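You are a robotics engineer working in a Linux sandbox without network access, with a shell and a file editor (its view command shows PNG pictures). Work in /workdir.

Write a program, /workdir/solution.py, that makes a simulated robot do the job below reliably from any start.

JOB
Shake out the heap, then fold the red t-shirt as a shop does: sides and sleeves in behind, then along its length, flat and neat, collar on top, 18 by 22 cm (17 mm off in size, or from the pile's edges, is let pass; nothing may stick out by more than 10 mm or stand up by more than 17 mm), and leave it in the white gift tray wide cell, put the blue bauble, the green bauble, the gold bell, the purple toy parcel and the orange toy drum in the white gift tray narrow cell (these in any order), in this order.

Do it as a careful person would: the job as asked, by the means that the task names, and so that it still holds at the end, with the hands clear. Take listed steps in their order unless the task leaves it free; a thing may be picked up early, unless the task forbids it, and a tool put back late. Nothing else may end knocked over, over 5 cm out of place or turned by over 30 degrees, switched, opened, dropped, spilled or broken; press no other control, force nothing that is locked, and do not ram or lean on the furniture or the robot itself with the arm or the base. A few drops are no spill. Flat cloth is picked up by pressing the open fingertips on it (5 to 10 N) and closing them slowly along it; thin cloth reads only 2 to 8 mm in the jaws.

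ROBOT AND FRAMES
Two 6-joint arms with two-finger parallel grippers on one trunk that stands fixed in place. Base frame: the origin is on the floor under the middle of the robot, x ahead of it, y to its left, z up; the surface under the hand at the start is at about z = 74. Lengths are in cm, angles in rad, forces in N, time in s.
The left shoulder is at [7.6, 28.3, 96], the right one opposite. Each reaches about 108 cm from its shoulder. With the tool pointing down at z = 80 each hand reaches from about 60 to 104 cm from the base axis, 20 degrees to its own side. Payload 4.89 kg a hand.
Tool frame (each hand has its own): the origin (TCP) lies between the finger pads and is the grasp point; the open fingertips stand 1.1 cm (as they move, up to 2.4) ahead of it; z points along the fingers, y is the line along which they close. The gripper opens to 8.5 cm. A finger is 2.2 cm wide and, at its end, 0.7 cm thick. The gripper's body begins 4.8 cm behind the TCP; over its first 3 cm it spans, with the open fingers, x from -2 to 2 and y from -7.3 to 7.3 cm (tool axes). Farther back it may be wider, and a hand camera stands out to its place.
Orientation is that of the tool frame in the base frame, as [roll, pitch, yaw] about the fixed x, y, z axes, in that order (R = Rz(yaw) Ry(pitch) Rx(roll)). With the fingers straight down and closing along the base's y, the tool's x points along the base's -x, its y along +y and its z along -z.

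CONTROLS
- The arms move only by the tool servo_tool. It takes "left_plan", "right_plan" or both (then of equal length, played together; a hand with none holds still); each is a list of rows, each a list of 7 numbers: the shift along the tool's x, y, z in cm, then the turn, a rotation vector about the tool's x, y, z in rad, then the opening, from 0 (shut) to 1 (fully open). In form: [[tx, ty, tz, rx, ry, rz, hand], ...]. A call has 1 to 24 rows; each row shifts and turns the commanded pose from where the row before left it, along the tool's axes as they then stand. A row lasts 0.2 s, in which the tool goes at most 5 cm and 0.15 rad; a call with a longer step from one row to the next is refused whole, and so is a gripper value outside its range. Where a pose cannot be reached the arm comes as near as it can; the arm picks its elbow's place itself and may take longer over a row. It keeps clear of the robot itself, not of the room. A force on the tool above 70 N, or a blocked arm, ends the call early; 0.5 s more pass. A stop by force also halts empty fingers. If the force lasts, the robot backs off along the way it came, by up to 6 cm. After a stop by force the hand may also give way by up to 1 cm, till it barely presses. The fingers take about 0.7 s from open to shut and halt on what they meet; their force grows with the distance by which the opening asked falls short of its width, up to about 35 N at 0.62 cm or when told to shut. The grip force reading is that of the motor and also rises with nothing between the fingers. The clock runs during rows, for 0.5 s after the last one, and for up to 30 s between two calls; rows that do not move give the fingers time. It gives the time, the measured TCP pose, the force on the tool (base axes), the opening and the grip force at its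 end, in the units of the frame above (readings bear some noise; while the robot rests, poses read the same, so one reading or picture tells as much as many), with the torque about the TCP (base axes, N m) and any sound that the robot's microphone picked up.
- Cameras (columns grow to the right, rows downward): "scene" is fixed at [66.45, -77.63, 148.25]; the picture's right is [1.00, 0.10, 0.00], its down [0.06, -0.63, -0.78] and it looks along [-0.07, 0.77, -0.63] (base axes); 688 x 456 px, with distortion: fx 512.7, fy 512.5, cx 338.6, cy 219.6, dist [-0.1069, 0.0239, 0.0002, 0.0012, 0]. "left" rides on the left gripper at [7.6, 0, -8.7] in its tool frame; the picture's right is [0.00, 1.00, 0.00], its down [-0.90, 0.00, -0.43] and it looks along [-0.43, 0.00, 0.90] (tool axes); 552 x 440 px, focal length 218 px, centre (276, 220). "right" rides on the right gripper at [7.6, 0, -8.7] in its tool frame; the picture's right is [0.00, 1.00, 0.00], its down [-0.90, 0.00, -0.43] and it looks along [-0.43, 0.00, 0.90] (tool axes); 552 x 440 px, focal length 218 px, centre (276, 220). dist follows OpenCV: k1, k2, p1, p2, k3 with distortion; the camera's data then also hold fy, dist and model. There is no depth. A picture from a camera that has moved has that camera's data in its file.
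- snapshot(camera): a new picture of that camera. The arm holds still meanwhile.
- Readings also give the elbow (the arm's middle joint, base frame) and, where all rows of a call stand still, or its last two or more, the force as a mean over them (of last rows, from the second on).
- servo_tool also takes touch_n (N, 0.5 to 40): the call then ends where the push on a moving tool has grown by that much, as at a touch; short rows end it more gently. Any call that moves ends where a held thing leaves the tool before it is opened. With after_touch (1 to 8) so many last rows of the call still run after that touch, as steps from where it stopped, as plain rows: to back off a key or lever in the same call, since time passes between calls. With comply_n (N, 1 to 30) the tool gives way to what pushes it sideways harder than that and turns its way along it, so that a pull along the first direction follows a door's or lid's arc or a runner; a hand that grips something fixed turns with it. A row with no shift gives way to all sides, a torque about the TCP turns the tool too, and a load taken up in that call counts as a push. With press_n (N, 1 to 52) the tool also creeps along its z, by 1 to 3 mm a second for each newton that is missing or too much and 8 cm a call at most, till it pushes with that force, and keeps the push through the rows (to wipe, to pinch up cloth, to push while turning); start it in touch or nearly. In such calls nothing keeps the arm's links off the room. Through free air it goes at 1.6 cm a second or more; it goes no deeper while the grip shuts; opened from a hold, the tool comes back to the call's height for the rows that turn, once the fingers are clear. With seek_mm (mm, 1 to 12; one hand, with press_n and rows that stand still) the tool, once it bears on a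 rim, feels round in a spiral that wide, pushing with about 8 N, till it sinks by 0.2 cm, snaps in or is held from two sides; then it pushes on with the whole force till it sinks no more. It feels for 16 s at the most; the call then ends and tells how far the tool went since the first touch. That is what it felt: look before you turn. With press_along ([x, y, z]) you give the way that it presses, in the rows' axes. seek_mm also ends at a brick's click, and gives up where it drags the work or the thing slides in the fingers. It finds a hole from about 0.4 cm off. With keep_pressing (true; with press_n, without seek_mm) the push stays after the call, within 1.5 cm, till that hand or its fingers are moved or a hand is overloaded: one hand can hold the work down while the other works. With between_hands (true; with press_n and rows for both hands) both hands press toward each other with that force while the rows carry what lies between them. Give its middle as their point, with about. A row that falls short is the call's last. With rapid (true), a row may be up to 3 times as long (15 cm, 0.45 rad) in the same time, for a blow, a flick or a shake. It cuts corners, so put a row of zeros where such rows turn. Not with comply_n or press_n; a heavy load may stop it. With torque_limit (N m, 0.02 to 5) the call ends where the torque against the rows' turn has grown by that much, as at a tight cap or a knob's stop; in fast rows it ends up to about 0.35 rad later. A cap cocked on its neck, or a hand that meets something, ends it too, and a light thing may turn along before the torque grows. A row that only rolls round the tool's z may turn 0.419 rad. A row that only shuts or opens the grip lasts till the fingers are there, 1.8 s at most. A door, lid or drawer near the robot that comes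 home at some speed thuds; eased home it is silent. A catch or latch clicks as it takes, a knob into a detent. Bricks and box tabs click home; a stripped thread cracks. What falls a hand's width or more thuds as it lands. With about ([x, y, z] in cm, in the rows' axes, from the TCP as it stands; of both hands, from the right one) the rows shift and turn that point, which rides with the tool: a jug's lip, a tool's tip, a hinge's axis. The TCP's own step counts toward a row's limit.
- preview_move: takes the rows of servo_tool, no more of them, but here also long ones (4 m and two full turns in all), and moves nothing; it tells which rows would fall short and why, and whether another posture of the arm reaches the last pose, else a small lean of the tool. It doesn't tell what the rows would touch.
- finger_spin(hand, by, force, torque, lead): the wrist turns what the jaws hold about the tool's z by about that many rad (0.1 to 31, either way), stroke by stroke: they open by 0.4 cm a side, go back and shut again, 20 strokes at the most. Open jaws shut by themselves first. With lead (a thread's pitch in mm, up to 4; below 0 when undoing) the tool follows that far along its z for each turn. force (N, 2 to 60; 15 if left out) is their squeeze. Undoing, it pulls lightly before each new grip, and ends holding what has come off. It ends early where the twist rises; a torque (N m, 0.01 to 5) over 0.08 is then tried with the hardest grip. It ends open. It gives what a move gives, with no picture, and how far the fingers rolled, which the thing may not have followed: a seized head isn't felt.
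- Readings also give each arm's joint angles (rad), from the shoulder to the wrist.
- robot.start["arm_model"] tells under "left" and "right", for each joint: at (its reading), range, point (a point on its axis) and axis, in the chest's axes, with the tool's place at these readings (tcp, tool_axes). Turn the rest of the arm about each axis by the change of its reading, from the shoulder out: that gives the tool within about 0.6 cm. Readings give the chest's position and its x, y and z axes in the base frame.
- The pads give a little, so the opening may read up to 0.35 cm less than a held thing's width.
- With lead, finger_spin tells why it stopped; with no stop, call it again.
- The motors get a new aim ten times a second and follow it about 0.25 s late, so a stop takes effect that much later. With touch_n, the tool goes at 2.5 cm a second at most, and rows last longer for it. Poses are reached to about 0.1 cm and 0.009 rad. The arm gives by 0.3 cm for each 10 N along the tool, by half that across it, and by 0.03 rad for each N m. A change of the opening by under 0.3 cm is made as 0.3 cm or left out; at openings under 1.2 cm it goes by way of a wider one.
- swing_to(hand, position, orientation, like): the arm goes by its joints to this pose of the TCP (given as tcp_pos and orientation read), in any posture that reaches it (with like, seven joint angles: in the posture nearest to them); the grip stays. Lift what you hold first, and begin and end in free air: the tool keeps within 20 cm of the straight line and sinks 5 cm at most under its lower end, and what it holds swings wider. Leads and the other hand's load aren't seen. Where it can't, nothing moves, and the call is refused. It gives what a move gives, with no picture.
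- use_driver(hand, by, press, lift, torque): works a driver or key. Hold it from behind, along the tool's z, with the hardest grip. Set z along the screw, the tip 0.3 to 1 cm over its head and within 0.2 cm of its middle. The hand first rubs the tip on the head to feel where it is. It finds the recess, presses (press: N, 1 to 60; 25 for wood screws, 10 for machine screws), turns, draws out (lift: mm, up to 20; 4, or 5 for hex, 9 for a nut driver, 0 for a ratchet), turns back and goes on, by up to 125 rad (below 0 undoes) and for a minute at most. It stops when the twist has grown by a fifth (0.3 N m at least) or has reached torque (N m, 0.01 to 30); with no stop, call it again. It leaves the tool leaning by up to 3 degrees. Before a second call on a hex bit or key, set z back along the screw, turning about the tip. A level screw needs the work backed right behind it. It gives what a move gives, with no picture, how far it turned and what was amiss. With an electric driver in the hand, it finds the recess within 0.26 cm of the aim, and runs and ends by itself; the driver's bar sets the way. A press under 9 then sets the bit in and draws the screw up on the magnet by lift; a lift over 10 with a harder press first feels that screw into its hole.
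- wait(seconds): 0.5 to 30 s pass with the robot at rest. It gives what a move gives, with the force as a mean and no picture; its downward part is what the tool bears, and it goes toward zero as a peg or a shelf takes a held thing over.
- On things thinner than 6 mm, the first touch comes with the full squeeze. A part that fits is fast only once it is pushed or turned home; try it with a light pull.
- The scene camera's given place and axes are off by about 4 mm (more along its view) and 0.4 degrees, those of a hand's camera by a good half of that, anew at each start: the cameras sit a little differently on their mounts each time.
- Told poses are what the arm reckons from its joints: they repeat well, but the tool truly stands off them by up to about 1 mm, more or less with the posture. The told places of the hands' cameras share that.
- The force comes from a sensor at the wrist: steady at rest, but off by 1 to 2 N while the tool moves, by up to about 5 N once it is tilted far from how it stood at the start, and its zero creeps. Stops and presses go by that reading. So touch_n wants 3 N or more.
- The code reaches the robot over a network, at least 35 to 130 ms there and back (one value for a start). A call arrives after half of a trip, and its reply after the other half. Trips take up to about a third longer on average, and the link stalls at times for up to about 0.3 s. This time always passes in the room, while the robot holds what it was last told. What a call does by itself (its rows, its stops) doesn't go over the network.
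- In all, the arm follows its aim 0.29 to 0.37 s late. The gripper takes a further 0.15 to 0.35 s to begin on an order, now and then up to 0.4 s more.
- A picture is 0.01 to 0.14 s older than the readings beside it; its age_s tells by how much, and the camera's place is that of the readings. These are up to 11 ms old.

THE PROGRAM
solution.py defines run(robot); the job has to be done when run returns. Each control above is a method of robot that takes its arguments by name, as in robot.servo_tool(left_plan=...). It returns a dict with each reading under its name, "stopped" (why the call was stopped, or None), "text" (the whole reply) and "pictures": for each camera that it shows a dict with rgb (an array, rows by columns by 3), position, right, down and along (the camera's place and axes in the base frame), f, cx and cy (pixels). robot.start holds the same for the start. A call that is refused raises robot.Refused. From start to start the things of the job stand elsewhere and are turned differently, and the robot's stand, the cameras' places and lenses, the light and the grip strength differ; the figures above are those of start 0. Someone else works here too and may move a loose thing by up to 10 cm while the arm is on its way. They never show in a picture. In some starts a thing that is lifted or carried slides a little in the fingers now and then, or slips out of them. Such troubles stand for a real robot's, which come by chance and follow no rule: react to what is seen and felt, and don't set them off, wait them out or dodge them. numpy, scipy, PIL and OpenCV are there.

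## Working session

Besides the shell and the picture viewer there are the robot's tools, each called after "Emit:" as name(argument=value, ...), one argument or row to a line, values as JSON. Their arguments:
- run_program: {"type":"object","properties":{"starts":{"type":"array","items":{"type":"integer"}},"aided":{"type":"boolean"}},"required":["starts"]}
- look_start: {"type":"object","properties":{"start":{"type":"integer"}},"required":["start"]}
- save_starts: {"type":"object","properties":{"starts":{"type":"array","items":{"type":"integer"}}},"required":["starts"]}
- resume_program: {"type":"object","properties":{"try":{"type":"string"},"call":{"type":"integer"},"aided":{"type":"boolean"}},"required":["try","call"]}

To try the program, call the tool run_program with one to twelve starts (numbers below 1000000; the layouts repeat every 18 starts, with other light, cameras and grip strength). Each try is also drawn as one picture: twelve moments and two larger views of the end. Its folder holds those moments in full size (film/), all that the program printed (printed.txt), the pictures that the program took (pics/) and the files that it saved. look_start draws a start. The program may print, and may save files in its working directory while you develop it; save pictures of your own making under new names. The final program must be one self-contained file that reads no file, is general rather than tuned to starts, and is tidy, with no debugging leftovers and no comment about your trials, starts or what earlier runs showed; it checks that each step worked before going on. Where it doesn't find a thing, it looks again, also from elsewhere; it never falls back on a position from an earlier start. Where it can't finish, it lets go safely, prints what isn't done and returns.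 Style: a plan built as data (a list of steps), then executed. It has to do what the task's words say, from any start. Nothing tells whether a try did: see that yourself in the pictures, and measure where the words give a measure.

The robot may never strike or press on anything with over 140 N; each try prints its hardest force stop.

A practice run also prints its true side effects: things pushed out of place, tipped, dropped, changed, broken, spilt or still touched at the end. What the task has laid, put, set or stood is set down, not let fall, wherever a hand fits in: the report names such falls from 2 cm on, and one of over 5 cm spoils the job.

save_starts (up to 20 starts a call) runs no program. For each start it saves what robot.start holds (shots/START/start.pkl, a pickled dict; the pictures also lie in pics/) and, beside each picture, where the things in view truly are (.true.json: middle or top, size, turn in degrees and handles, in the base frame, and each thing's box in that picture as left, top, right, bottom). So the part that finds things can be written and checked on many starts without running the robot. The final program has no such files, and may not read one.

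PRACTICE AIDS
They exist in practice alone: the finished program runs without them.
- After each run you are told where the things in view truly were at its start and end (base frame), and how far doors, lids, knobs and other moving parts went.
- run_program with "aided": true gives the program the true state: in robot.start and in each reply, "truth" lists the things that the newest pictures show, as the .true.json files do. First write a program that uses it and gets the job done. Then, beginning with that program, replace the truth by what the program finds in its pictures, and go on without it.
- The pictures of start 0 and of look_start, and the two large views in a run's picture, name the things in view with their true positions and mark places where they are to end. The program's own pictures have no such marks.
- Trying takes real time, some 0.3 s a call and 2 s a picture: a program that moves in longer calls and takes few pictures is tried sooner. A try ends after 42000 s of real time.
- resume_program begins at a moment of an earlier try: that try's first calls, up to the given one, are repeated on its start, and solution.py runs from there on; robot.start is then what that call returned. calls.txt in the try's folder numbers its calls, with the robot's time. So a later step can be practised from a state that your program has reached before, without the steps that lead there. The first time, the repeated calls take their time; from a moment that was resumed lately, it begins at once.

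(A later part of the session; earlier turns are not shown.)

```bash
cd /workdir && cat src/a_arms.py
```

```text
"""Spread and fold the red t-shirt, lay it in the gift tray's wide cell, and fill the narrow cell.

Lengths are in cm, angles in rad, forces in N; places are in the base frame.
"""
from collections import Counter, namedtuple
from contextlib import suppress
from itertools import combinations

import cv2
import numpy as np
from scipy import ndimage, optimize
from scipy.spatial.transform import Rotation
import time  #D
T0 = time.time()  #D
def log(*a):  #D
    with open("log.txt", "a") as f:  #D
        print(*[np.round(v, 2).tolist() if isinstance(v, (np.ndarray, float, np.floating)) else v for v in a], file=f)  #D

HANDS = ("left", "right")
TABLE = 74.0
JAW = 8.5                   # widest opening
FINGERTIP = 2.4             # how far the shut fingertips stand ahead of the TCP
EMPTY = 0.08                # shut jaws that read less than this hold nothing
ARM_BASE = {"left": np.array([6.0, 42.0, 96.0]), "right": np.array([6.0, -42.0, 96.0])}
ARM_SPAN = 80.0             # usable length of upper arm plus forearm
AHEAD, LEFT = np.array([1.0, 0.0]), np.array([0.0, 1.0])


class Trouble(Exception):
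    """A step did not work; the message says what was seen or felt."""


class Untidy(Trouble):
    """A step was carried out, but its result is not as neat as it should be."""


# ------------------------------------------------------------------ geometry

def unit(v):
    return np.asarray(v, float) / max(np.linalg.norm(v), 1e-9)


def normal(v):
    return np.array([-v[1], v[0]])


def heading(angle):
    return np.array([np.cos(angle), np.sin(angle)])


def bearing(v):
    return float(np.arctan2(v[1], v[0]))


def turn(vector):
    return Rotation.from_rotvec(vector).as_matrix()


def fingers_down(yaw=0.0, pitch=0.0):
    """Tool orientation. At yaw 0 the jaws close along y and the camera is on the robot's side;
    a positive pitch swings the fingertips away from the camera."""
    return turn([0, 0, yaw]) @ np.diag([-1.0, 1.0, -1.0]) @ turn([0, -pitch, 0])


def fingertip(axes):
    """From the TCP to the lowest edge of the fingertips."""
    return FINGERTIP * axes[..., 2] - 1.1 * np.clip(axes[..., 2, :1] / 0.3, -1, 1) * axes[..., 0]


def tcp_over(spot, height, axes):
    """The TCP that brings the fingertips `height` above `spot` on the table."""
    return np.array([spot[0], spot[1], TABLE + height]) - fingertip(axes)


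def strain(hand, spot, height, choices):
    """For each orientation: by how much it would overstretch the arm, cramp it, or dip the hand's body."""
    fingers = choices[..., 2]
    wrist = tcp_over(spot, height, choices) - 24.2 * fingers
    distance = {h: np.linalg.norm((wrist - ARM_BASE[h])[:, :2], axis=1) for h in HANDS}
    wrist = wrist - ARM_BASE[hand]
    offset = np.sign(ARM_BASE[hand][1]) * np.arcsin(np.minimum(1, 13.4 / distance[hand]))
    plane = np.arctan2(wrist[:, 1], wrist[:, 0]) + offset
    out = np.stack([np.cos(plane), np.sin(plane), 0 * plane], 1)
    back = np.cross(fingers, np.cross((0, 0, 1), out))
    joint = wrist - 10.0 * back / np.maximum(np.linalg.norm(back, axis=1, keepdims=True), 1e-6)
    faults = [np.hypot((joint * out).sum(1), joint[:, 2]) - ARM_SPAN,
              30 * (np.arccos(-fingers[:, 2].clip(-1, 1)) - min(1.3, 0.62 + 0.07 * height)),
              *((32 if h == hand else 38) - distance[h] for h in HANDS)]
    return np.maximum(faults, 0).sum(0)


LEANS = np.mgrid[-43:44, -43:44].reshape(2, -1).T * 0.03
LEAN_TURNS = turn(LEANS @ np.array([[0, -1, 0], [1, 0, 0]]))


def within_reach(hand, spot, height, axes, hinge=(0, 0)):
    """The pose over `spot`, leaning no more than the arm needs (about `hinge` if that will do)."""
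    choices = LEAN_TURNS @ axes
    best = choices[np.argmin(strain(hand, spot, height, choices) + (LEANS ** 2).sum(1) + 2 * (LEANS @ hinge) ** 2)]
    return tcp_over(spot, height, best), best


def square_on(hand, spot, yaw, pitch):
    """The yaw and pitch nearest to these with which the arm can set both fingertips down on `spot`."""
    changes = np.mgrid[-10:11, -16:17].reshape(2, -1).T * 0.05
    choices = np.array([fingers_down(*angles) for angles in changes + (yaw, pitch)])
    return changes[np.argmin(strain(hand, spot, 3.0, choices) + changes ** 2 @ (2, 1))] + (yaw, pitch)


# ------------------------------------------------------------------ the arms

class Arms:
    """Moves the hands along waypoints (tcp, axes, opening); what is left out or None stays as it is."""

    def __init__(self, robot):
        self.robot = robot
        self.reading = robot.start
        self.asked = {h: min(JAW, self.opening(h)) for h in HANDS}
        self.holding = set()

    def tcp(self, hand):
        return np.array(self.reading[hand + "_tcp_pos"], float)

    def axes(self, hand):
        return Rotation.from_euler("xyz", self.reading[hand + "_orientation"]).as_matrix()

    def spot(self, hand):
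        return (self.tcp(hand) + fingertip(self.axes(hand)))[:2]

    def height(self, hand):
        return (self.tcp(hand) + fingertip(self.axes(hand)))[2] - TABLE

    def opening(self, hand):
        return self.reading[hand + "_opening"]

    def picture(self, camera):
        return self.robot.snapshot(camera=camera)["pictures"][camera]

    def say(self, tag):  #D
        r = self.reading  #D
        log("  ", tag, "t=%.0f/%.0f" % (r["clock"], time.time() - T0), *["%s%s F%s o=%.2f g=%.0f" % (h[0], np.round(r[h + "_tcp_pos"], 1).tolist(), np.round(r[h + "_contact_force"]).astype(int).tolist(), r[h + "_opening"], r[h + "_grip_force"]) for h in HANDS])  #D
    def truth(self, name="red t-shirt"):  #D
        for t in self.robot.snapshot(camera="scene").get("truth", []) or []:  #D
            if t["name"] == name:  #D
                log("     TRUE", t["own_corners"], "neck", t["neck"], "top", t["top_z"], "open", t["lies_open"], "corners", t["corners"], "c", t["centre"])  #D

    @staticmethod
    def plans(rows):
        return {h + "_plan": [[*map(float, row[:6]), float(np.clip(row[6] / JAW, 0, 1))] for row in rows[h]]
                for h in rows}

    def send(self, rows, **options):
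        """One call of the servo; raises Trouble when something held is lost."""
        try:
            self.reading = self.robot.servo_tool(**self.plans(rows), **options)
        except self.robot.Refused as refusal:
            raise Trouble(f"a move was refused: {refusal}") from None
        self.asked.update({h: rows[h][-1][6] for h in rows})
        if self.reading["stopped"] and "as much as was asked" not in self.reading["stopped"]: log("   STOP", self.reading["stopped"][:120])  #D
        lost = [h for h in self.holding if self.opening(h) < EMPTY]
        self.holding -= set(lost)
        if lost:
            self.say("lost")  #D
            raise Trouble(f"the {lost[0]} hand lost what it held")

    def track(self, ways, step, swing):
        """Cuts the hands' waypoints into equally many poses, each one row from the one before."""
        poses = {h: [(self.tcp(h), self.axes(h), self.asked[h])] for h in ways}
        for goals in zip(*ways.values()):
            legs = {}
            for h, goal in zip(ways, goals):
                here = poses[h][-1]
                there = [old if new is None else new for old, new in zip(here, (*goal, None, None))]
                legs[h] = (here, np.asarray(there[0], float) - here[0],
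                           Rotation.from_matrix(here[1].T @ there[1]).as_rotvec(), there[2] - here[2])
            count = max(max(np.linalg.norm(shift) / step, np.linalg.norm(twist) / swing, 1)
                        for _, shift, twist, _ in legs.values())
            for share in np.linspace(0, 1, int(np.ceil(count)) + 1)[1:]:
                for h, (here, shift, twist, widen) in legs.items():
                    poses[h].append((here[0] + shift * share, here[1] @ turn(twist * share), here[2] + widen * share))
        return poses

    @staticmethod
    def rows(poses):
        return [[*(a[1].T @ (b[0] - a[0])), *Rotation.from_matrix(a[1].T @ b[1]).as_rotvec(), b[2]]
                for a, b in zip(poses, poses[1:])]

    def reaches(self, ways):
        """Whether the arms can follow these waypoints; nothing moves."""
        rows = {h: self.rows(poses) for h, poses in self.track(ways, np.inf, np.inf).items()}
        try:
            answer = self.robot.preview_move(**self.plans(rows))["text"]
        except self.robot.Refused:
            log("   PREVIEW refused")  #D
            return False
        if "fall short" in answer: log("   PREVIEW", answer[:260].replace("\n", " | "))  #D
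        return "fall short" not in answer

    def move(self, ways, step=4.6, swing=0.135, **options):
        """Runs the waypoints of one or both hands together. With touch_n it tells whether it touched."""
        poses = self.track(ways, step, swing)
        last = len(next(iter(poses.values()))) - 1
        for first in range(0, last, 24):
            end = min(first + 24, last)
            self.send({h: self.rows(poses[h][first:end + 1]) for h in poses}, **options)
            if "touch_n" in options and self.reading["stopped"]:
                return True
            for h in poses:
                miss = np.linalg.norm(self.tcp(h) - poses[h][end][0])
                if miss > 1.5:
                    self.say("SHORT"); log("     want", *[poses[k][end][0] for k in poses], [l[:200] for l in self.reading["text"].split("\n") if "reach" in l or "block" in l])  #D
                    raise Trouble(f"the {h} hand stopped {miss:.0f} cm short ({self.reading['stopped'] or 'out of reach'})")
        return False

    def set_jaws(self, openings, **options):
        self.holding -= {h for h, width in openings.items() if width > self.opening(h)}
        self.send({h: [[0] * 6 + [width]] for h, width in openings.items()}, **options)
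```

```bash
cd /workdir && sed -n 1,420p src/b_see.py
```

```text
# ------------------------------------------------------------------ seeing

def pixel_of(picture, points):
    """Where points of the room lie in a hand camera's picture (column, row)."""
    ray = np.asarray(points, float) - picture["position"]
    depth = np.maximum(ray @ picture["along"], 1e-3)
    return np.stack([picture["cx"] + picture["f"] * (ray @ picture["right"]) / depth,
                     picture["cy"] + picture["f"] * (ray @ picture["down"]) / depth], -1) - 0.5


def disc(radius):
    return cv2.getStructuringElement(cv2.MORPH_ELLIPSE, (2 * radius + 1, 2 * radius + 1))


def largest(mask):
    labels, count = ndimage.label(mask)
    return labels == 1 + np.argmax(np.bincount(labels.ravel())[1:]) if count else mask


def hull(mask):
    corners = cv2.convexHull(np.argwhere(mask)[:, ::-1].astype(np.int32))
    return cv2.fillConvexPoly(np.zeros(mask.shape, np.uint8), corners, 1) > 0


class Chart:
    """A hand camera's picture redrawn as a plan of the table, at `height` above it."""

    def __init__(self, picture, centre, half, height=0.4, cell=0.2):
        self.cell, self.height, self.eye = cell, height, np.asarray(picture["position"], float) - (0, 0, TABLE)
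        self.corner = np.asarray(centre, float) - half
        size = np.round(2 * np.asarray(half) / cell).astype(int)
        self.places = self.corner + cell * np.moveaxis(np.indices(size), 0, -1)
        column, row = np.moveaxis(pixel_of(picture, np.dstack([self.places, np.full(size, TABLE + height)])), -1, 0)
        rows, columns = picture["rgb"].shape[:2]
        past_fingers = (row < 0.565 * rows) | ((abs(column - columns / 2) < 0.1 * columns) & (row < 0.8 * rows))
        self.seen = (column > 0) & (column < columns - 1) & (row > 0) & past_fingers
        self.rgb = cv2.remap(cv2.GaussianBlur(picture["rgb"].astype(np.float32), (0, 0), 0.7),
                             column.astype(np.float32), row.astype(np.float32), cv2.INTER_LINEAR)
        r, g, b = np.moveaxis(self.rgb / (self.rgb.sum(-1, keepdims=True) + 12), -1, 0)
        self.red = (r - g > 0.11) & (g - b < 0.05)
        self.green = (g - r > 0.055) & (g - b > -0.012)
        self.hue, self.saturation, _ = np.moveaxis(cv2.cvtColor(self.rgb / 255, cv2.COLOR_RGB2HSV), -1, 0)

    def coloured(self, hues, saturation):
        return (self.hue > hues[0]) & (self.hue < hues[1]) & (self.saturation > saturation) & self.seen

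    def opened(self, mask, radius):
        return cv2.morphologyEx(mask.astype(np.uint8), cv2.MORPH_OPEN, disc(round(radius / self.cell))) > 0

    def closed(self, mask, radius):
        return cv2.morphologyEx(mask.astype(np.uint8), cv2.MORPH_CLOSE, disc(round(radius / self.cell))) > 0

    def area(self, mask):
        return float(mask.sum()) * self.cell ** 2

    def read(self, layer, places):
        """The values of a layer of this chart at places on the table."""
        index = np.moveaxis((np.asarray(places) - self.corner) / self.cell, -1, 0)
        return ndimage.map_coordinates(layer.astype(np.float32), index, order=1)


class Mat:
    """The green mat: its middle, and the bounds of the part that nothing else stands on."""

    def __init__(self, chart):
        free = largest(chart.opened(ndimage.binary_fill_holes(chart.closed(chart.green | chart.red, 0.6)), 3.0))
        if chart.area(free & chart.green) < 600:
            raise Trouble("no green mat in view")
        x, y = chart.places[free].T
        (self.near, end), (self.right, self.left) = np.percentile(x, [0.3, 99.7]), np.percentile(y, [0.3, 99.7])
        self.centre = np.array([self.near + end, self.right + self.left]) / 2
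        lanes = abs(chart.places[0, :, 1] - self.centre[1] - 3) < 20
        self.far = float(np.percentile(np.where(free, chart.places[..., 0], 0).max(0)[lanes], 2))
        self.whole = bool(chart.seen[ndimage.binary_dilation(free, iterations=4)].mean() > 0.985)

    def covers(self, places, margin=0.5):
        x, y = np.moveaxis(places, -1, 0)
        return (x > self.near - 1.5 + margin) & (x < self.far + 1 - margin) & (abs(y - self.centre[1]) < (self.left - self.right) / 2 - margin)


class Tray:
    """The gift tray, found by the bright lines of its rim. Its own axes run along and across the cells."""

    RIM, FLOOR = 4.0, 0.4
    HALF, WALLS = 13.9, (-15.05, -8.8, 15.05)
    LINES = np.vstack([np.linspace((-HALF, WALLS[0]), (-HALF, WALLS[2]), 60),
                       np.linspace((HALF, WALLS[0]), (HALF, WALLS[2]), 60),
                       np.linspace(np.c_[[-HALF] * 3, WALLS], np.c_[[HALF] * 3, WALLS], 56).reshape(-1, 2)])

    def __init__(self, picture, near):
        chart = Chart(picture, near, (30, 30), self.RIM)
        light = np.log(chart.rgb.min(-1) + 20)
        lines = cv2.morphologyEx(light, cv2.MORPH_TOPHAT, disc(3)).clip(0, 0.15) / 0.15 * chart.seen
        lines = cv2.GaussianBlur(lines.astype(np.float32), (0, 0), 1.0)
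        guesses = []
        for angle in np.r_[-0.6:0.61:0.03, np.pi - 0.6:np.pi + 0.61:0.03]:
            pattern = np.zeros((211, 211), np.float32)
            pattern[tuple(np.round(self.placed(self.LINES, (0, 0, angle)) / chart.cell + 105).astype(int).T)] = 1
            _, score, _, (column, row) = cv2.minMaxLoc(cv2.matchTemplate(np.pad(lines, 30), pattern, cv2.TM_CCORR))
            guesses.append((score, *chart.places[row + 75, column + 75], angle))
        start = np.array(max(guesses)[1:])
        self.pose = optimize.minimize(lambda pose: -chart.read(lines, self.placed(self.LINES, pose)).mean(), start,
                                      method="Nelder-Mead",
                                      options=dict(initial_simplex=np.vstack([start, start + np.diag([0.2, 0.2, 0.01])]))).x
        rim = self.placed(self.LINES, self.pose)
        self.score, self.shown = chart.read(lines, rim).sum() / max(1, chart.read(chart.seen, rim).sum()), chart.read(chart.seen, rim).mean()  #D
        if chart.read(lines, rim).sum() < 0.4 * max(chart.read(chart.seen, rim).sum(), 0.6 * len(rim)):
            raise Trouble("no gift tray in view")
        self.centre = self.pose[:2]
        self.along = heading(self.pose[2]) * np.sign(np.cos(self.pose[2]))
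        self.narrow, self.wide = self.placed(np.c_[(0, 0), np.convolve(self.WALLS, (0.5, 0.5), "valid")], self.pose)

    @staticmethod
    def placed(points, pose):
        return np.asarray(pose[:2]) + points @ np.array([heading(pose[2]), normal(heading(pose[2]))])

    def holds(self, cell, places, margin):
        """Whether places lie in a cell (0 narrow, 1 wide), at least `margin` from its walls."""
        along, across = (np.subtract(places, self.centre) @ way for way in (heading(self.pose[2]), normal(heading(self.pose[2]))))
        return (abs(along) < self.HALF - margin) & (across > self.WALLS[cell] + margin) & (across < self.WALLS[cell + 1] - margin)

    def covers(self, places, margin=0.5):
        return self.holds(1, places, margin)


class Shirt:
    """The shirt's outline in a chart and the star of its print; `ground` is the mat or the tray."""

    def __init__(self, chart, ground):
        self.chart, self.ground = chart, ground
        red, free = chart.opened(chart.red & chart.seen, 0.4), ground.covers(chart.places)
        if chart.area(red & free) < 40:
            raise Trouble("no red shirt in view")
        pale = chart.rgb[..., 1] > 1.9 * np.median(chart.rgb[red & free][:, 1])
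        motif = chart.opened(pale & ~chart.green & ground.covers(chart.places, 2.0) & hull(red & free), 0.4)
        pieces, _ = ndimage.label(chart.closed(red | motif, 0.4))
        self.mask = ndimage.binary_fill_holes(pieces == np.argmax(np.bincount(pieces[red & free])))
        self.print_area = chart.area(motif & self.mask)
        star = largest(chart.coloured((30, 65), 0.4) & self.mask)
        self.star = chart.places[star].mean(0) if chart.area(star) > 1.5 else None
        self.points = chart.places[self.mask]
        self.centre = self.points.mean(0)

    def tips(self):
        """The places within safe reach that stick out most, best first, each with the way it points."""
        points = self.points[self.ground.covers(self.points, 2.0 if isinstance(self.ground, Mat) else 5.0)]
        away = points - self.centre
        spread = np.linalg.norm(away, axis=1)
        found = []
        while spread.max(initial=0) > 0 and len(found) < 4:
            best = np.argmax(spread)
            found.append((points[best], unit(away[best])))
            spread[away @ found[-1][1] > 0.75 * spread] = 0
        if not found:
            raise Trouble("no part of the shirt lies where it can be pinched")
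        return found

    def purchase(self, near, outward, closing, width, radius=7.0):
        """The spot farthest `outward`, around `near`, at which both open fingertips stand on cloth."""
        around = self.points[np.linalg.norm(self.points - near, axis=1) < radius]
        feet = [closing * a * (width / 2 + 0.45) + normal(closing) * b for a in (-1, 0, 1) for b in (-0.8, 0, 0.8)]
        margin = 0.3 if isinstance(self.ground, Mat) else 2.5
        around = around[np.all([(self.chart.read(self.mask, around + foot) > 0.5) & self.ground.covers(around + foot, margin)
                                for foot in feet], 0)]
        if not len(around):
            raise Trouble("no cloth to pinch where a corner should be")
        return around[np.argmax(around @ outward - 0.15 * np.linalg.norm(around - near, axis=1))]


# The flat shirt: across from its middle, and down from the tips of its collar.
HALF_OUTLINE = [(0, 1.3), (3, 0.9), (5, 0), (9, 2.0), (13.3, 4.5), (23.8, 9.2), (19.5, 18), (16, 16.5), (16, 42.2)]
OUTLINE = np.array(HALF_OUTLINE + [(-a, b) for a, b in HALF_OUTLINE[::-1]])
LENGTH, BODY_WIDTH = 42.2, 32.0
PRINT_FOOT = np.array([0, 20.5])
CORNERS = {"hem": ((16, 42.2), (0.7, 0.7)), "sleeves": ((23.8, 9.2), (0.97, -0.25))}    # place, way it points


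class Drape:
    """The flat shirt with one crease along `line`, fitted to the outline of a shirt laid down by two hands."""

    FINE, ORIGIN = 0.25, np.array([-26.0, -2.0])

    def __init__(self, shirt, line, trail):
        self.shirt, self.line, self.trail = shirt, line, trail
        pattern = np.zeros((210, 190), np.uint8)
        cv2.fillPoly(pattern, [np.round((OUTLINE - self.ORIGIN) / self.FINE).astype(np.int32)[:, ::-1]], 1)
        self.pattern = cv2.GaussianBlur(pattern.astype(np.float32), (0, 0), 1.6)
        self.grid = np.moveaxis(np.mgrid[-36:37, -5:53], 0, -1).astype(float)
        self.outline = cv2.GaussianBlur(shirt.mask.astype(np.float32), (0, 0), 2.0)
        target = self.seen(0.0, 0.0)
        along = (target * self.grid[..., 0]).sum() / target.sum()
        guesses = []
        for angle in np.arange(0, 2 * np.pi, np.pi / 24):
            depth = OUTLINE @ normal(heading(angle))
            for offset in np.arange(depth.min(), (depth.min() + depth.max()) / 2 + 1, 2.0):
                shift = (OUTLINE @ heading(angle)).mean()
                model = self.model(angle, offset, shift)
                shift += (model * self.grid[..., 0]).sum() / model.sum() - along
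                guesses.append((self.overlap(self.model(angle, offset, shift), target), angle, offset, shift))
        fits = [optimize.minimize(self.misfit, start, method="Nelder-Mead", options=dict(
                    maxfev=220, initial_simplex=np.vstack([start, start + np.diag([0.08, 1.5, 1.5, 0.05, 1.2])])))
                for start in (np.array([*guess[1:], 0, 0]) for guess in sorted(guesses)[-6:])]
        best = min(fits, key=lambda fit: fit.fun)
        self.match, self.fit = 1 - best.fun, best.x
        self.flat = self.model(*best.x[:3]).sum() > 0.95 * self.pattern.sum() * self.FINE ** 2

    def cloth_at(self, points):
        index = ((points - self.ORIGIN) / self.FINE).astype(np.float32)
        return cv2.remap(self.pattern, index[..., 1], index[..., 0], cv2.INTER_LINEAR)

    def model(self, angle, offset, shift):
        along, across = heading(angle), normal(heading(angle))
        foot, depth = (self.grid[..., :1] + shift) * along + offset * across, self.grid[..., 1:] * across
        both = np.maximum(self.cloth_at(foot + depth), self.cloth_at(foot - depth))
        return both * np.clip(self.grid[..., 1] + 0.5, 0, 1)

    def frame(self, skew, lag):
        trail = heading(bearing(self.trail) + skew)
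        return self.line + lag * trail, np.array([normal(trail), trail])

    def seen(self, skew, lag):
        origin, axes = self.frame(skew, lag)
        return self.shirt.chart.read(self.outline, origin + self.grid @ axes)

    @staticmethod
    def overlap(a, b):
        return np.minimum(a, b).sum() / np.maximum(a, b).sum()

    def misfit(self, fit):
        astray = max(0, abs(fit[3]) - 0.2) + 0.05 * max(0, abs(fit[4]) - 3)
        return 1 - self.overlap(self.model(*fit[:3]), self.seen(*fit[3:])) + astray

    def place(self, point):
        """Where a point of the flat shirt lies on the table."""
        angle, offset, shift = self.fit[:3]
        origin, axes = self.frame(*self.fit[3:])
        return origin + np.array([point @ heading(angle) - shift, abs(point @ normal(heading(angle)) - offset)]) @ axes

    def covered(self, point):
        """Whether another part of the shirt lies over or under this point of it."""
        across = normal(heading(self.fit[0]))
        depth = point @ across - self.fit[1]
        return abs(depth) > 4 and self.cloth_at((point - 2 * depth * across)[None, None])[0, 0] > 0.1

    def corners(self, kind):
        """Both hem corners or both sleeve tips as (place, way it points); neither if one is covered."""
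        found = []
        for side in (1, -1):
            corner, way = np.array(CORNERS[kind]) * (side, 1)
            inner = corner - 2.5 * way
            if self.covered(inner):
                return []
            pointing = self.place(inner) - self.place(inner - 4 * way)
            found.append((self.place(inner) + 2.5 * unit(pointing), unit(pointing)))
        return found


class Lay:
    """The edges of a shirt that lies straight, measured across (u) and down (v) in its own frame."""

    STEP = 0.1

    def __init__(self, shirt, down):
        if shirt.star is None:
            raise Trouble("the shirt's print does not show")
        self.shirt, self.down = shirt, unit(down)
        self.measure()
        self.neck, self.star = np.array([normal(self.down), self.down]) @ (shirt.star - shirt.centre)
        across = np.linspace(-6, 6, 49)
        shape = np.interp(abs(across), *np.array(HALF_OUTLINE[:5]).T)
        gaps = min((self.top(self.neck + shift + across) - shape for shift in np.linspace(-1, 1, 11)), key=np.std)
        self.collar, self.collar_error = gaps.mean(), gaps.std()
        self.hem = float(np.median(self.bottom(self.side(1, 1) / 2 + self.side(-1, 1) / 2 + across)))
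        self.length = self.hem - self.collar

    def measure(self):
        self.u = self.v = np.arange(-30, 30, self.STEP)
        places = self.place(self.u[:, None, None], self.v[None, :, None])
        cloth = self.shirt.chart.read(ndimage.gaussian_filter(self.shirt.mask * 1.0, 1.0), places) > 0.5
        self.sides = {-1: self.u[cloth.argmax(0)], 1: self.u[::-1][cloth[::-1].argmax(0)]}
        self.tops = np.where(cloth.any(1), self.v[cloth.argmax(1)], self.v[-1])
        self.bottoms = self.v[::-1][cloth[:, ::-1].argmax(1)]
        self.first, self.last = self.v[cloth.any(0)][[0, -1]]

    def straightened(self):
        """The same shirt, measured along the line from its star to the middle of its hem."""
        middle = (self.side(1, 1) + self.side(-1, 1)) / 2
        return Lay(self.shirt, self.place(middle, self.hem - 5) - self.shirt.star)

    def place(self, u, v):
        return self.shirt.centre + u * normal(self.down) + v * self.down

    def top(self, u):
        return np.interp(u, self.u, self.tops)

    def bottom(self, u):
        return np.interp(u, self.u, self.bottoms)

    def edge(self, side, start, end):
        """One side's edge between two shares of the length, counted from the collar."""
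        share = (self.v - self.first) / (self.last - self.first)
        return self.sides[side][(share >= start) & (share <= end)]

    def side(self, side, share):
        """Where one side's edge runs at a share of the length."""
        share = np.clip(share, 0.15, 0.88)
        return float(np.median(self.edge(side, share - 0.07, share + 0.07)))

    def width(self, share):
        return self.side(1, share) - self.side(-1, share)


class Pile:
    """The folded shirt in the wide cell, from three pictures; the last one is taken from straight above."""

    LEVELS = np.arange(0.8, 7.5, 0.15)

    def __init__(self, pictures, tray, down):
        chart = Chart(pictures[-1], tray.wide, (17, 15), 2.2, cell=0.1)
        self.shirt = shirt = Shirt(chart, tray)
        if shirt.star is None or tray.holds(1, shirt.points, -0.6).mean() < 0.99:
            raise Trouble("the shirt does not lie face up in the wide cell")
        red, away = chart.closed(chart.red & shirt.mask, 0.2), chart.places - shirt.star
        shirt.mask = ndimage.binary_fill_holes(red | hull(red) & (away @ down > 0) & (abs(away @ normal(down)) < 6))

        heights, sure = self.relief(pictures, chart)
        rims = tray.placed(np.linspace(np.c_[(-10, -10), tray.WALLS[1:]], np.c_[(10, 10), tray.WALLS[1:]]), tray.pose)
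        heights += tray.RIM - tray.FLOOR - np.median(chart.read(heights, rims), 0).mean()
        cloth = cv2.erode(red.astype(np.uint8), disc(6)) > 0
        usual, self.height = np.percentile(heights[cloth & (sure >= np.percentile(sure[cloth], 5))], (50, 98.5))
        self.bulge = self.height - usual
        self.heights, self.sure = heights, sure  #D

        lay = Lay(shirt, down)
        middles = lay.edge(1, 0.1, 0.8) / 2 + lay.edge(-1, 0.1, 0.8) / 2
        self.lay = lay = Lay(shirt, down + np.polyfit(lay.STEP * np.arange(len(middles)), middles, 1)[0] * normal(down))
        across = np.linspace(lay.side(-1, 0.5), lay.side(1, 0.5), 80)
        edges = [lay.edge(1, 0, 1), -lay.edge(-1, 0, 1), -lay.top(across), lay.bottom(across)]
        usual, most = np.array([np.percentile(edge, (60, 100)) for edge in edges]).T
        self.width, self.length, self.usual_width = most[:2].sum(), most[2:].sum(), usual[:2].sum()
        self.jut = (most - usual).max()
        self.juts = most - usual  #D

    def relief(self, pictures, chart):
        """At each place, the level at which the pictures' grain agrees best, and how well it does."""
        greys = [np.log(picture["rgb"].sum(-1, dtype=np.float32) + 30) for picture in pictures]
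        scores = []
        for level in self.LEVELS:
            points = np.dstack([chart.places, np.full(chart.seen.shape, TABLE + level)])
            grains = [self.grain(cv2.remap(grey, pixel_of(picture, points).astype(np.float32), None, cv2.INTER_LINEAR))
                      for picture, grey in zip(pictures, greys)]
            scores.append(cv2.GaussianBlur(np.mean([a * b for a, b in combinations(grains, 2)], 0), (0, 0), 6))
        return ndimage.median_filter(self.LEVELS[np.argmax(scores, 0)], 7), np.max(scores, 0)

    @staticmethod
    def grain(view):
        fine = cv2.GaussianBlur(view, (0, 0), 0.8) - cv2.GaussianBlur(view, (0, 0), 4)
        return fine / np.sqrt(cv2.GaussianBlur(fine ** 2, (0, 0), 3) + 1e-5)


# Its width in the jaws and by how much they may squeeze it; the height at which its outline is measured, that
# outline's area from straight above and how it grows with a slanting view; its hues; its place along the cell.
Trinket = namedtuple("Trinket", "width squeeze level area growth hues slot")
TRINKETS = {
    "purple toy parcel": Trinket(3.0, 0.2, 1.4, 7.2, 0.6, (245, 315), 10.1),
    "orange toy drum": Trinket(3.0, 0.2, 2.6, 7.0, 0.0, (10, 28), -10.1),
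    "gold bell": Trinket(3.0, 0.2, 1.2, 7.0, 0.4, (29, 58), 0.0),
    "blue bauble": Trinket(3.45, 0.41, 1.8, 9.0, 0.3, (205, 240), 4.9),
    "green bauble": Trinket(3.45, 0.41, 1.8, 9.0, 0.3, (115, 162), -4.9),
}


class Sighting:
    """A trinket in one picture: where it is if it stands as high as the tray's floor, and how it is turned."""

    def __init__(self, picture, name, near, half):
        trinket = TRINKETS[name]
        chart = Chart(picture, near, half, Tray.FLOOR + trinket.level, cell=0.1)
        self.eye, self.height = chart.eye, chart.height
        found = []
        for blob, colour in list(self.white_discs(chart) if "drum" in name else ()) or self.coloured_blobs(chart, name):
            slant = np.linalg.norm(chart.places[blob].mean(0) - self.eye[:2]) / (self.eye[2] - self.height)
            misfit = abs(np.log(chart.area(blob) / trinket.area / (1 + trinket.growth * slant)))
            inner, outer = (cv2.dilate(blob.astype(np.uint8), disc(radius)) > 0 for radius in (3, 9))
            unlike = np.log((chart.rgb[outer & ~inner] + 10) / (np.median(chart.rgb[blob & colour], 0) + 10))
            contrast = np.percentile(np.linalg.norm(unlike, axis=1), 20)
            self.all = getattr(self, "all", []) + [(*chart.places[blob].mean(0).round(1), round(chart.area(blob), 1), round(misfit, 2), round(contrast, 2))]  #D
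            if misfit < 0.6 and contrast > (0.15 if "drum" in name else 0.28) and chart.seen[inner].all():
                found.append((min(contrast, 1.0) - misfit, blob))
        if not found:
            raise Trouble(f"no {name} in view")
        blob = max(found, key=lambda entry: entry[0])[1]
        self.spot = chart.places[blob].mean(0)
        self.area = chart.area(blob)  #D
        slope = np.stack(np.gradient(cv2.GaussianBlur(chart.saturation, (0, 0), 1.2)), -1)[blob] @ (1, 1j)
        self.yaw = float(np.angle((slope ** 4 / (abs(slope) ** 2 + 1e-9)).sum()) / 4)

    @staticmethod
    def pieces(chart, mask):
        labels, _ = ndimage.label(chart.opened(mask, 0.9))
        areas = np.bincount(labels.ravel()) * chart.cell ** 2
        return [labels == i for i in np.flatnonzero((areas > 4.5) & (areas < 24))]

    def coloured_blobs(self, chart, name):
        hues = TRINKETS[name].hues
        for least in np.arange(0.42 if hues[1] < 60 else 0.18, 0.6, 0.08):
            colour = chart.opened(chart.coloured(hues, least), 0.1)
            for piece in self.pieces(chart, ndimage.binary_fill_holes(chart.closed(colour, 1.1 if "parcel" in name else 0.6))):
                yield hull(piece), colour

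    def white_discs(self, chart):
        """An upright drum shows little but its round white head."""
        light = chart.rgb.min(-1) * chart.seen
        for share in 0.92 ** np.arange(1, 8):
            white = light > share * np.percentile(light, 99.8)
            for piece in self.pieces(chart, white):
                radius = np.linalg.norm(chart.places[piece] - chart.places[piece].mean(0), axis=1).max()
                self.rnd = getattr(self, "rnd", []) + [(*chart.places[piece].mean(0).round(1), share, round(chart.area(piece) / np.pi / radius ** 2, 2))]  #D
```

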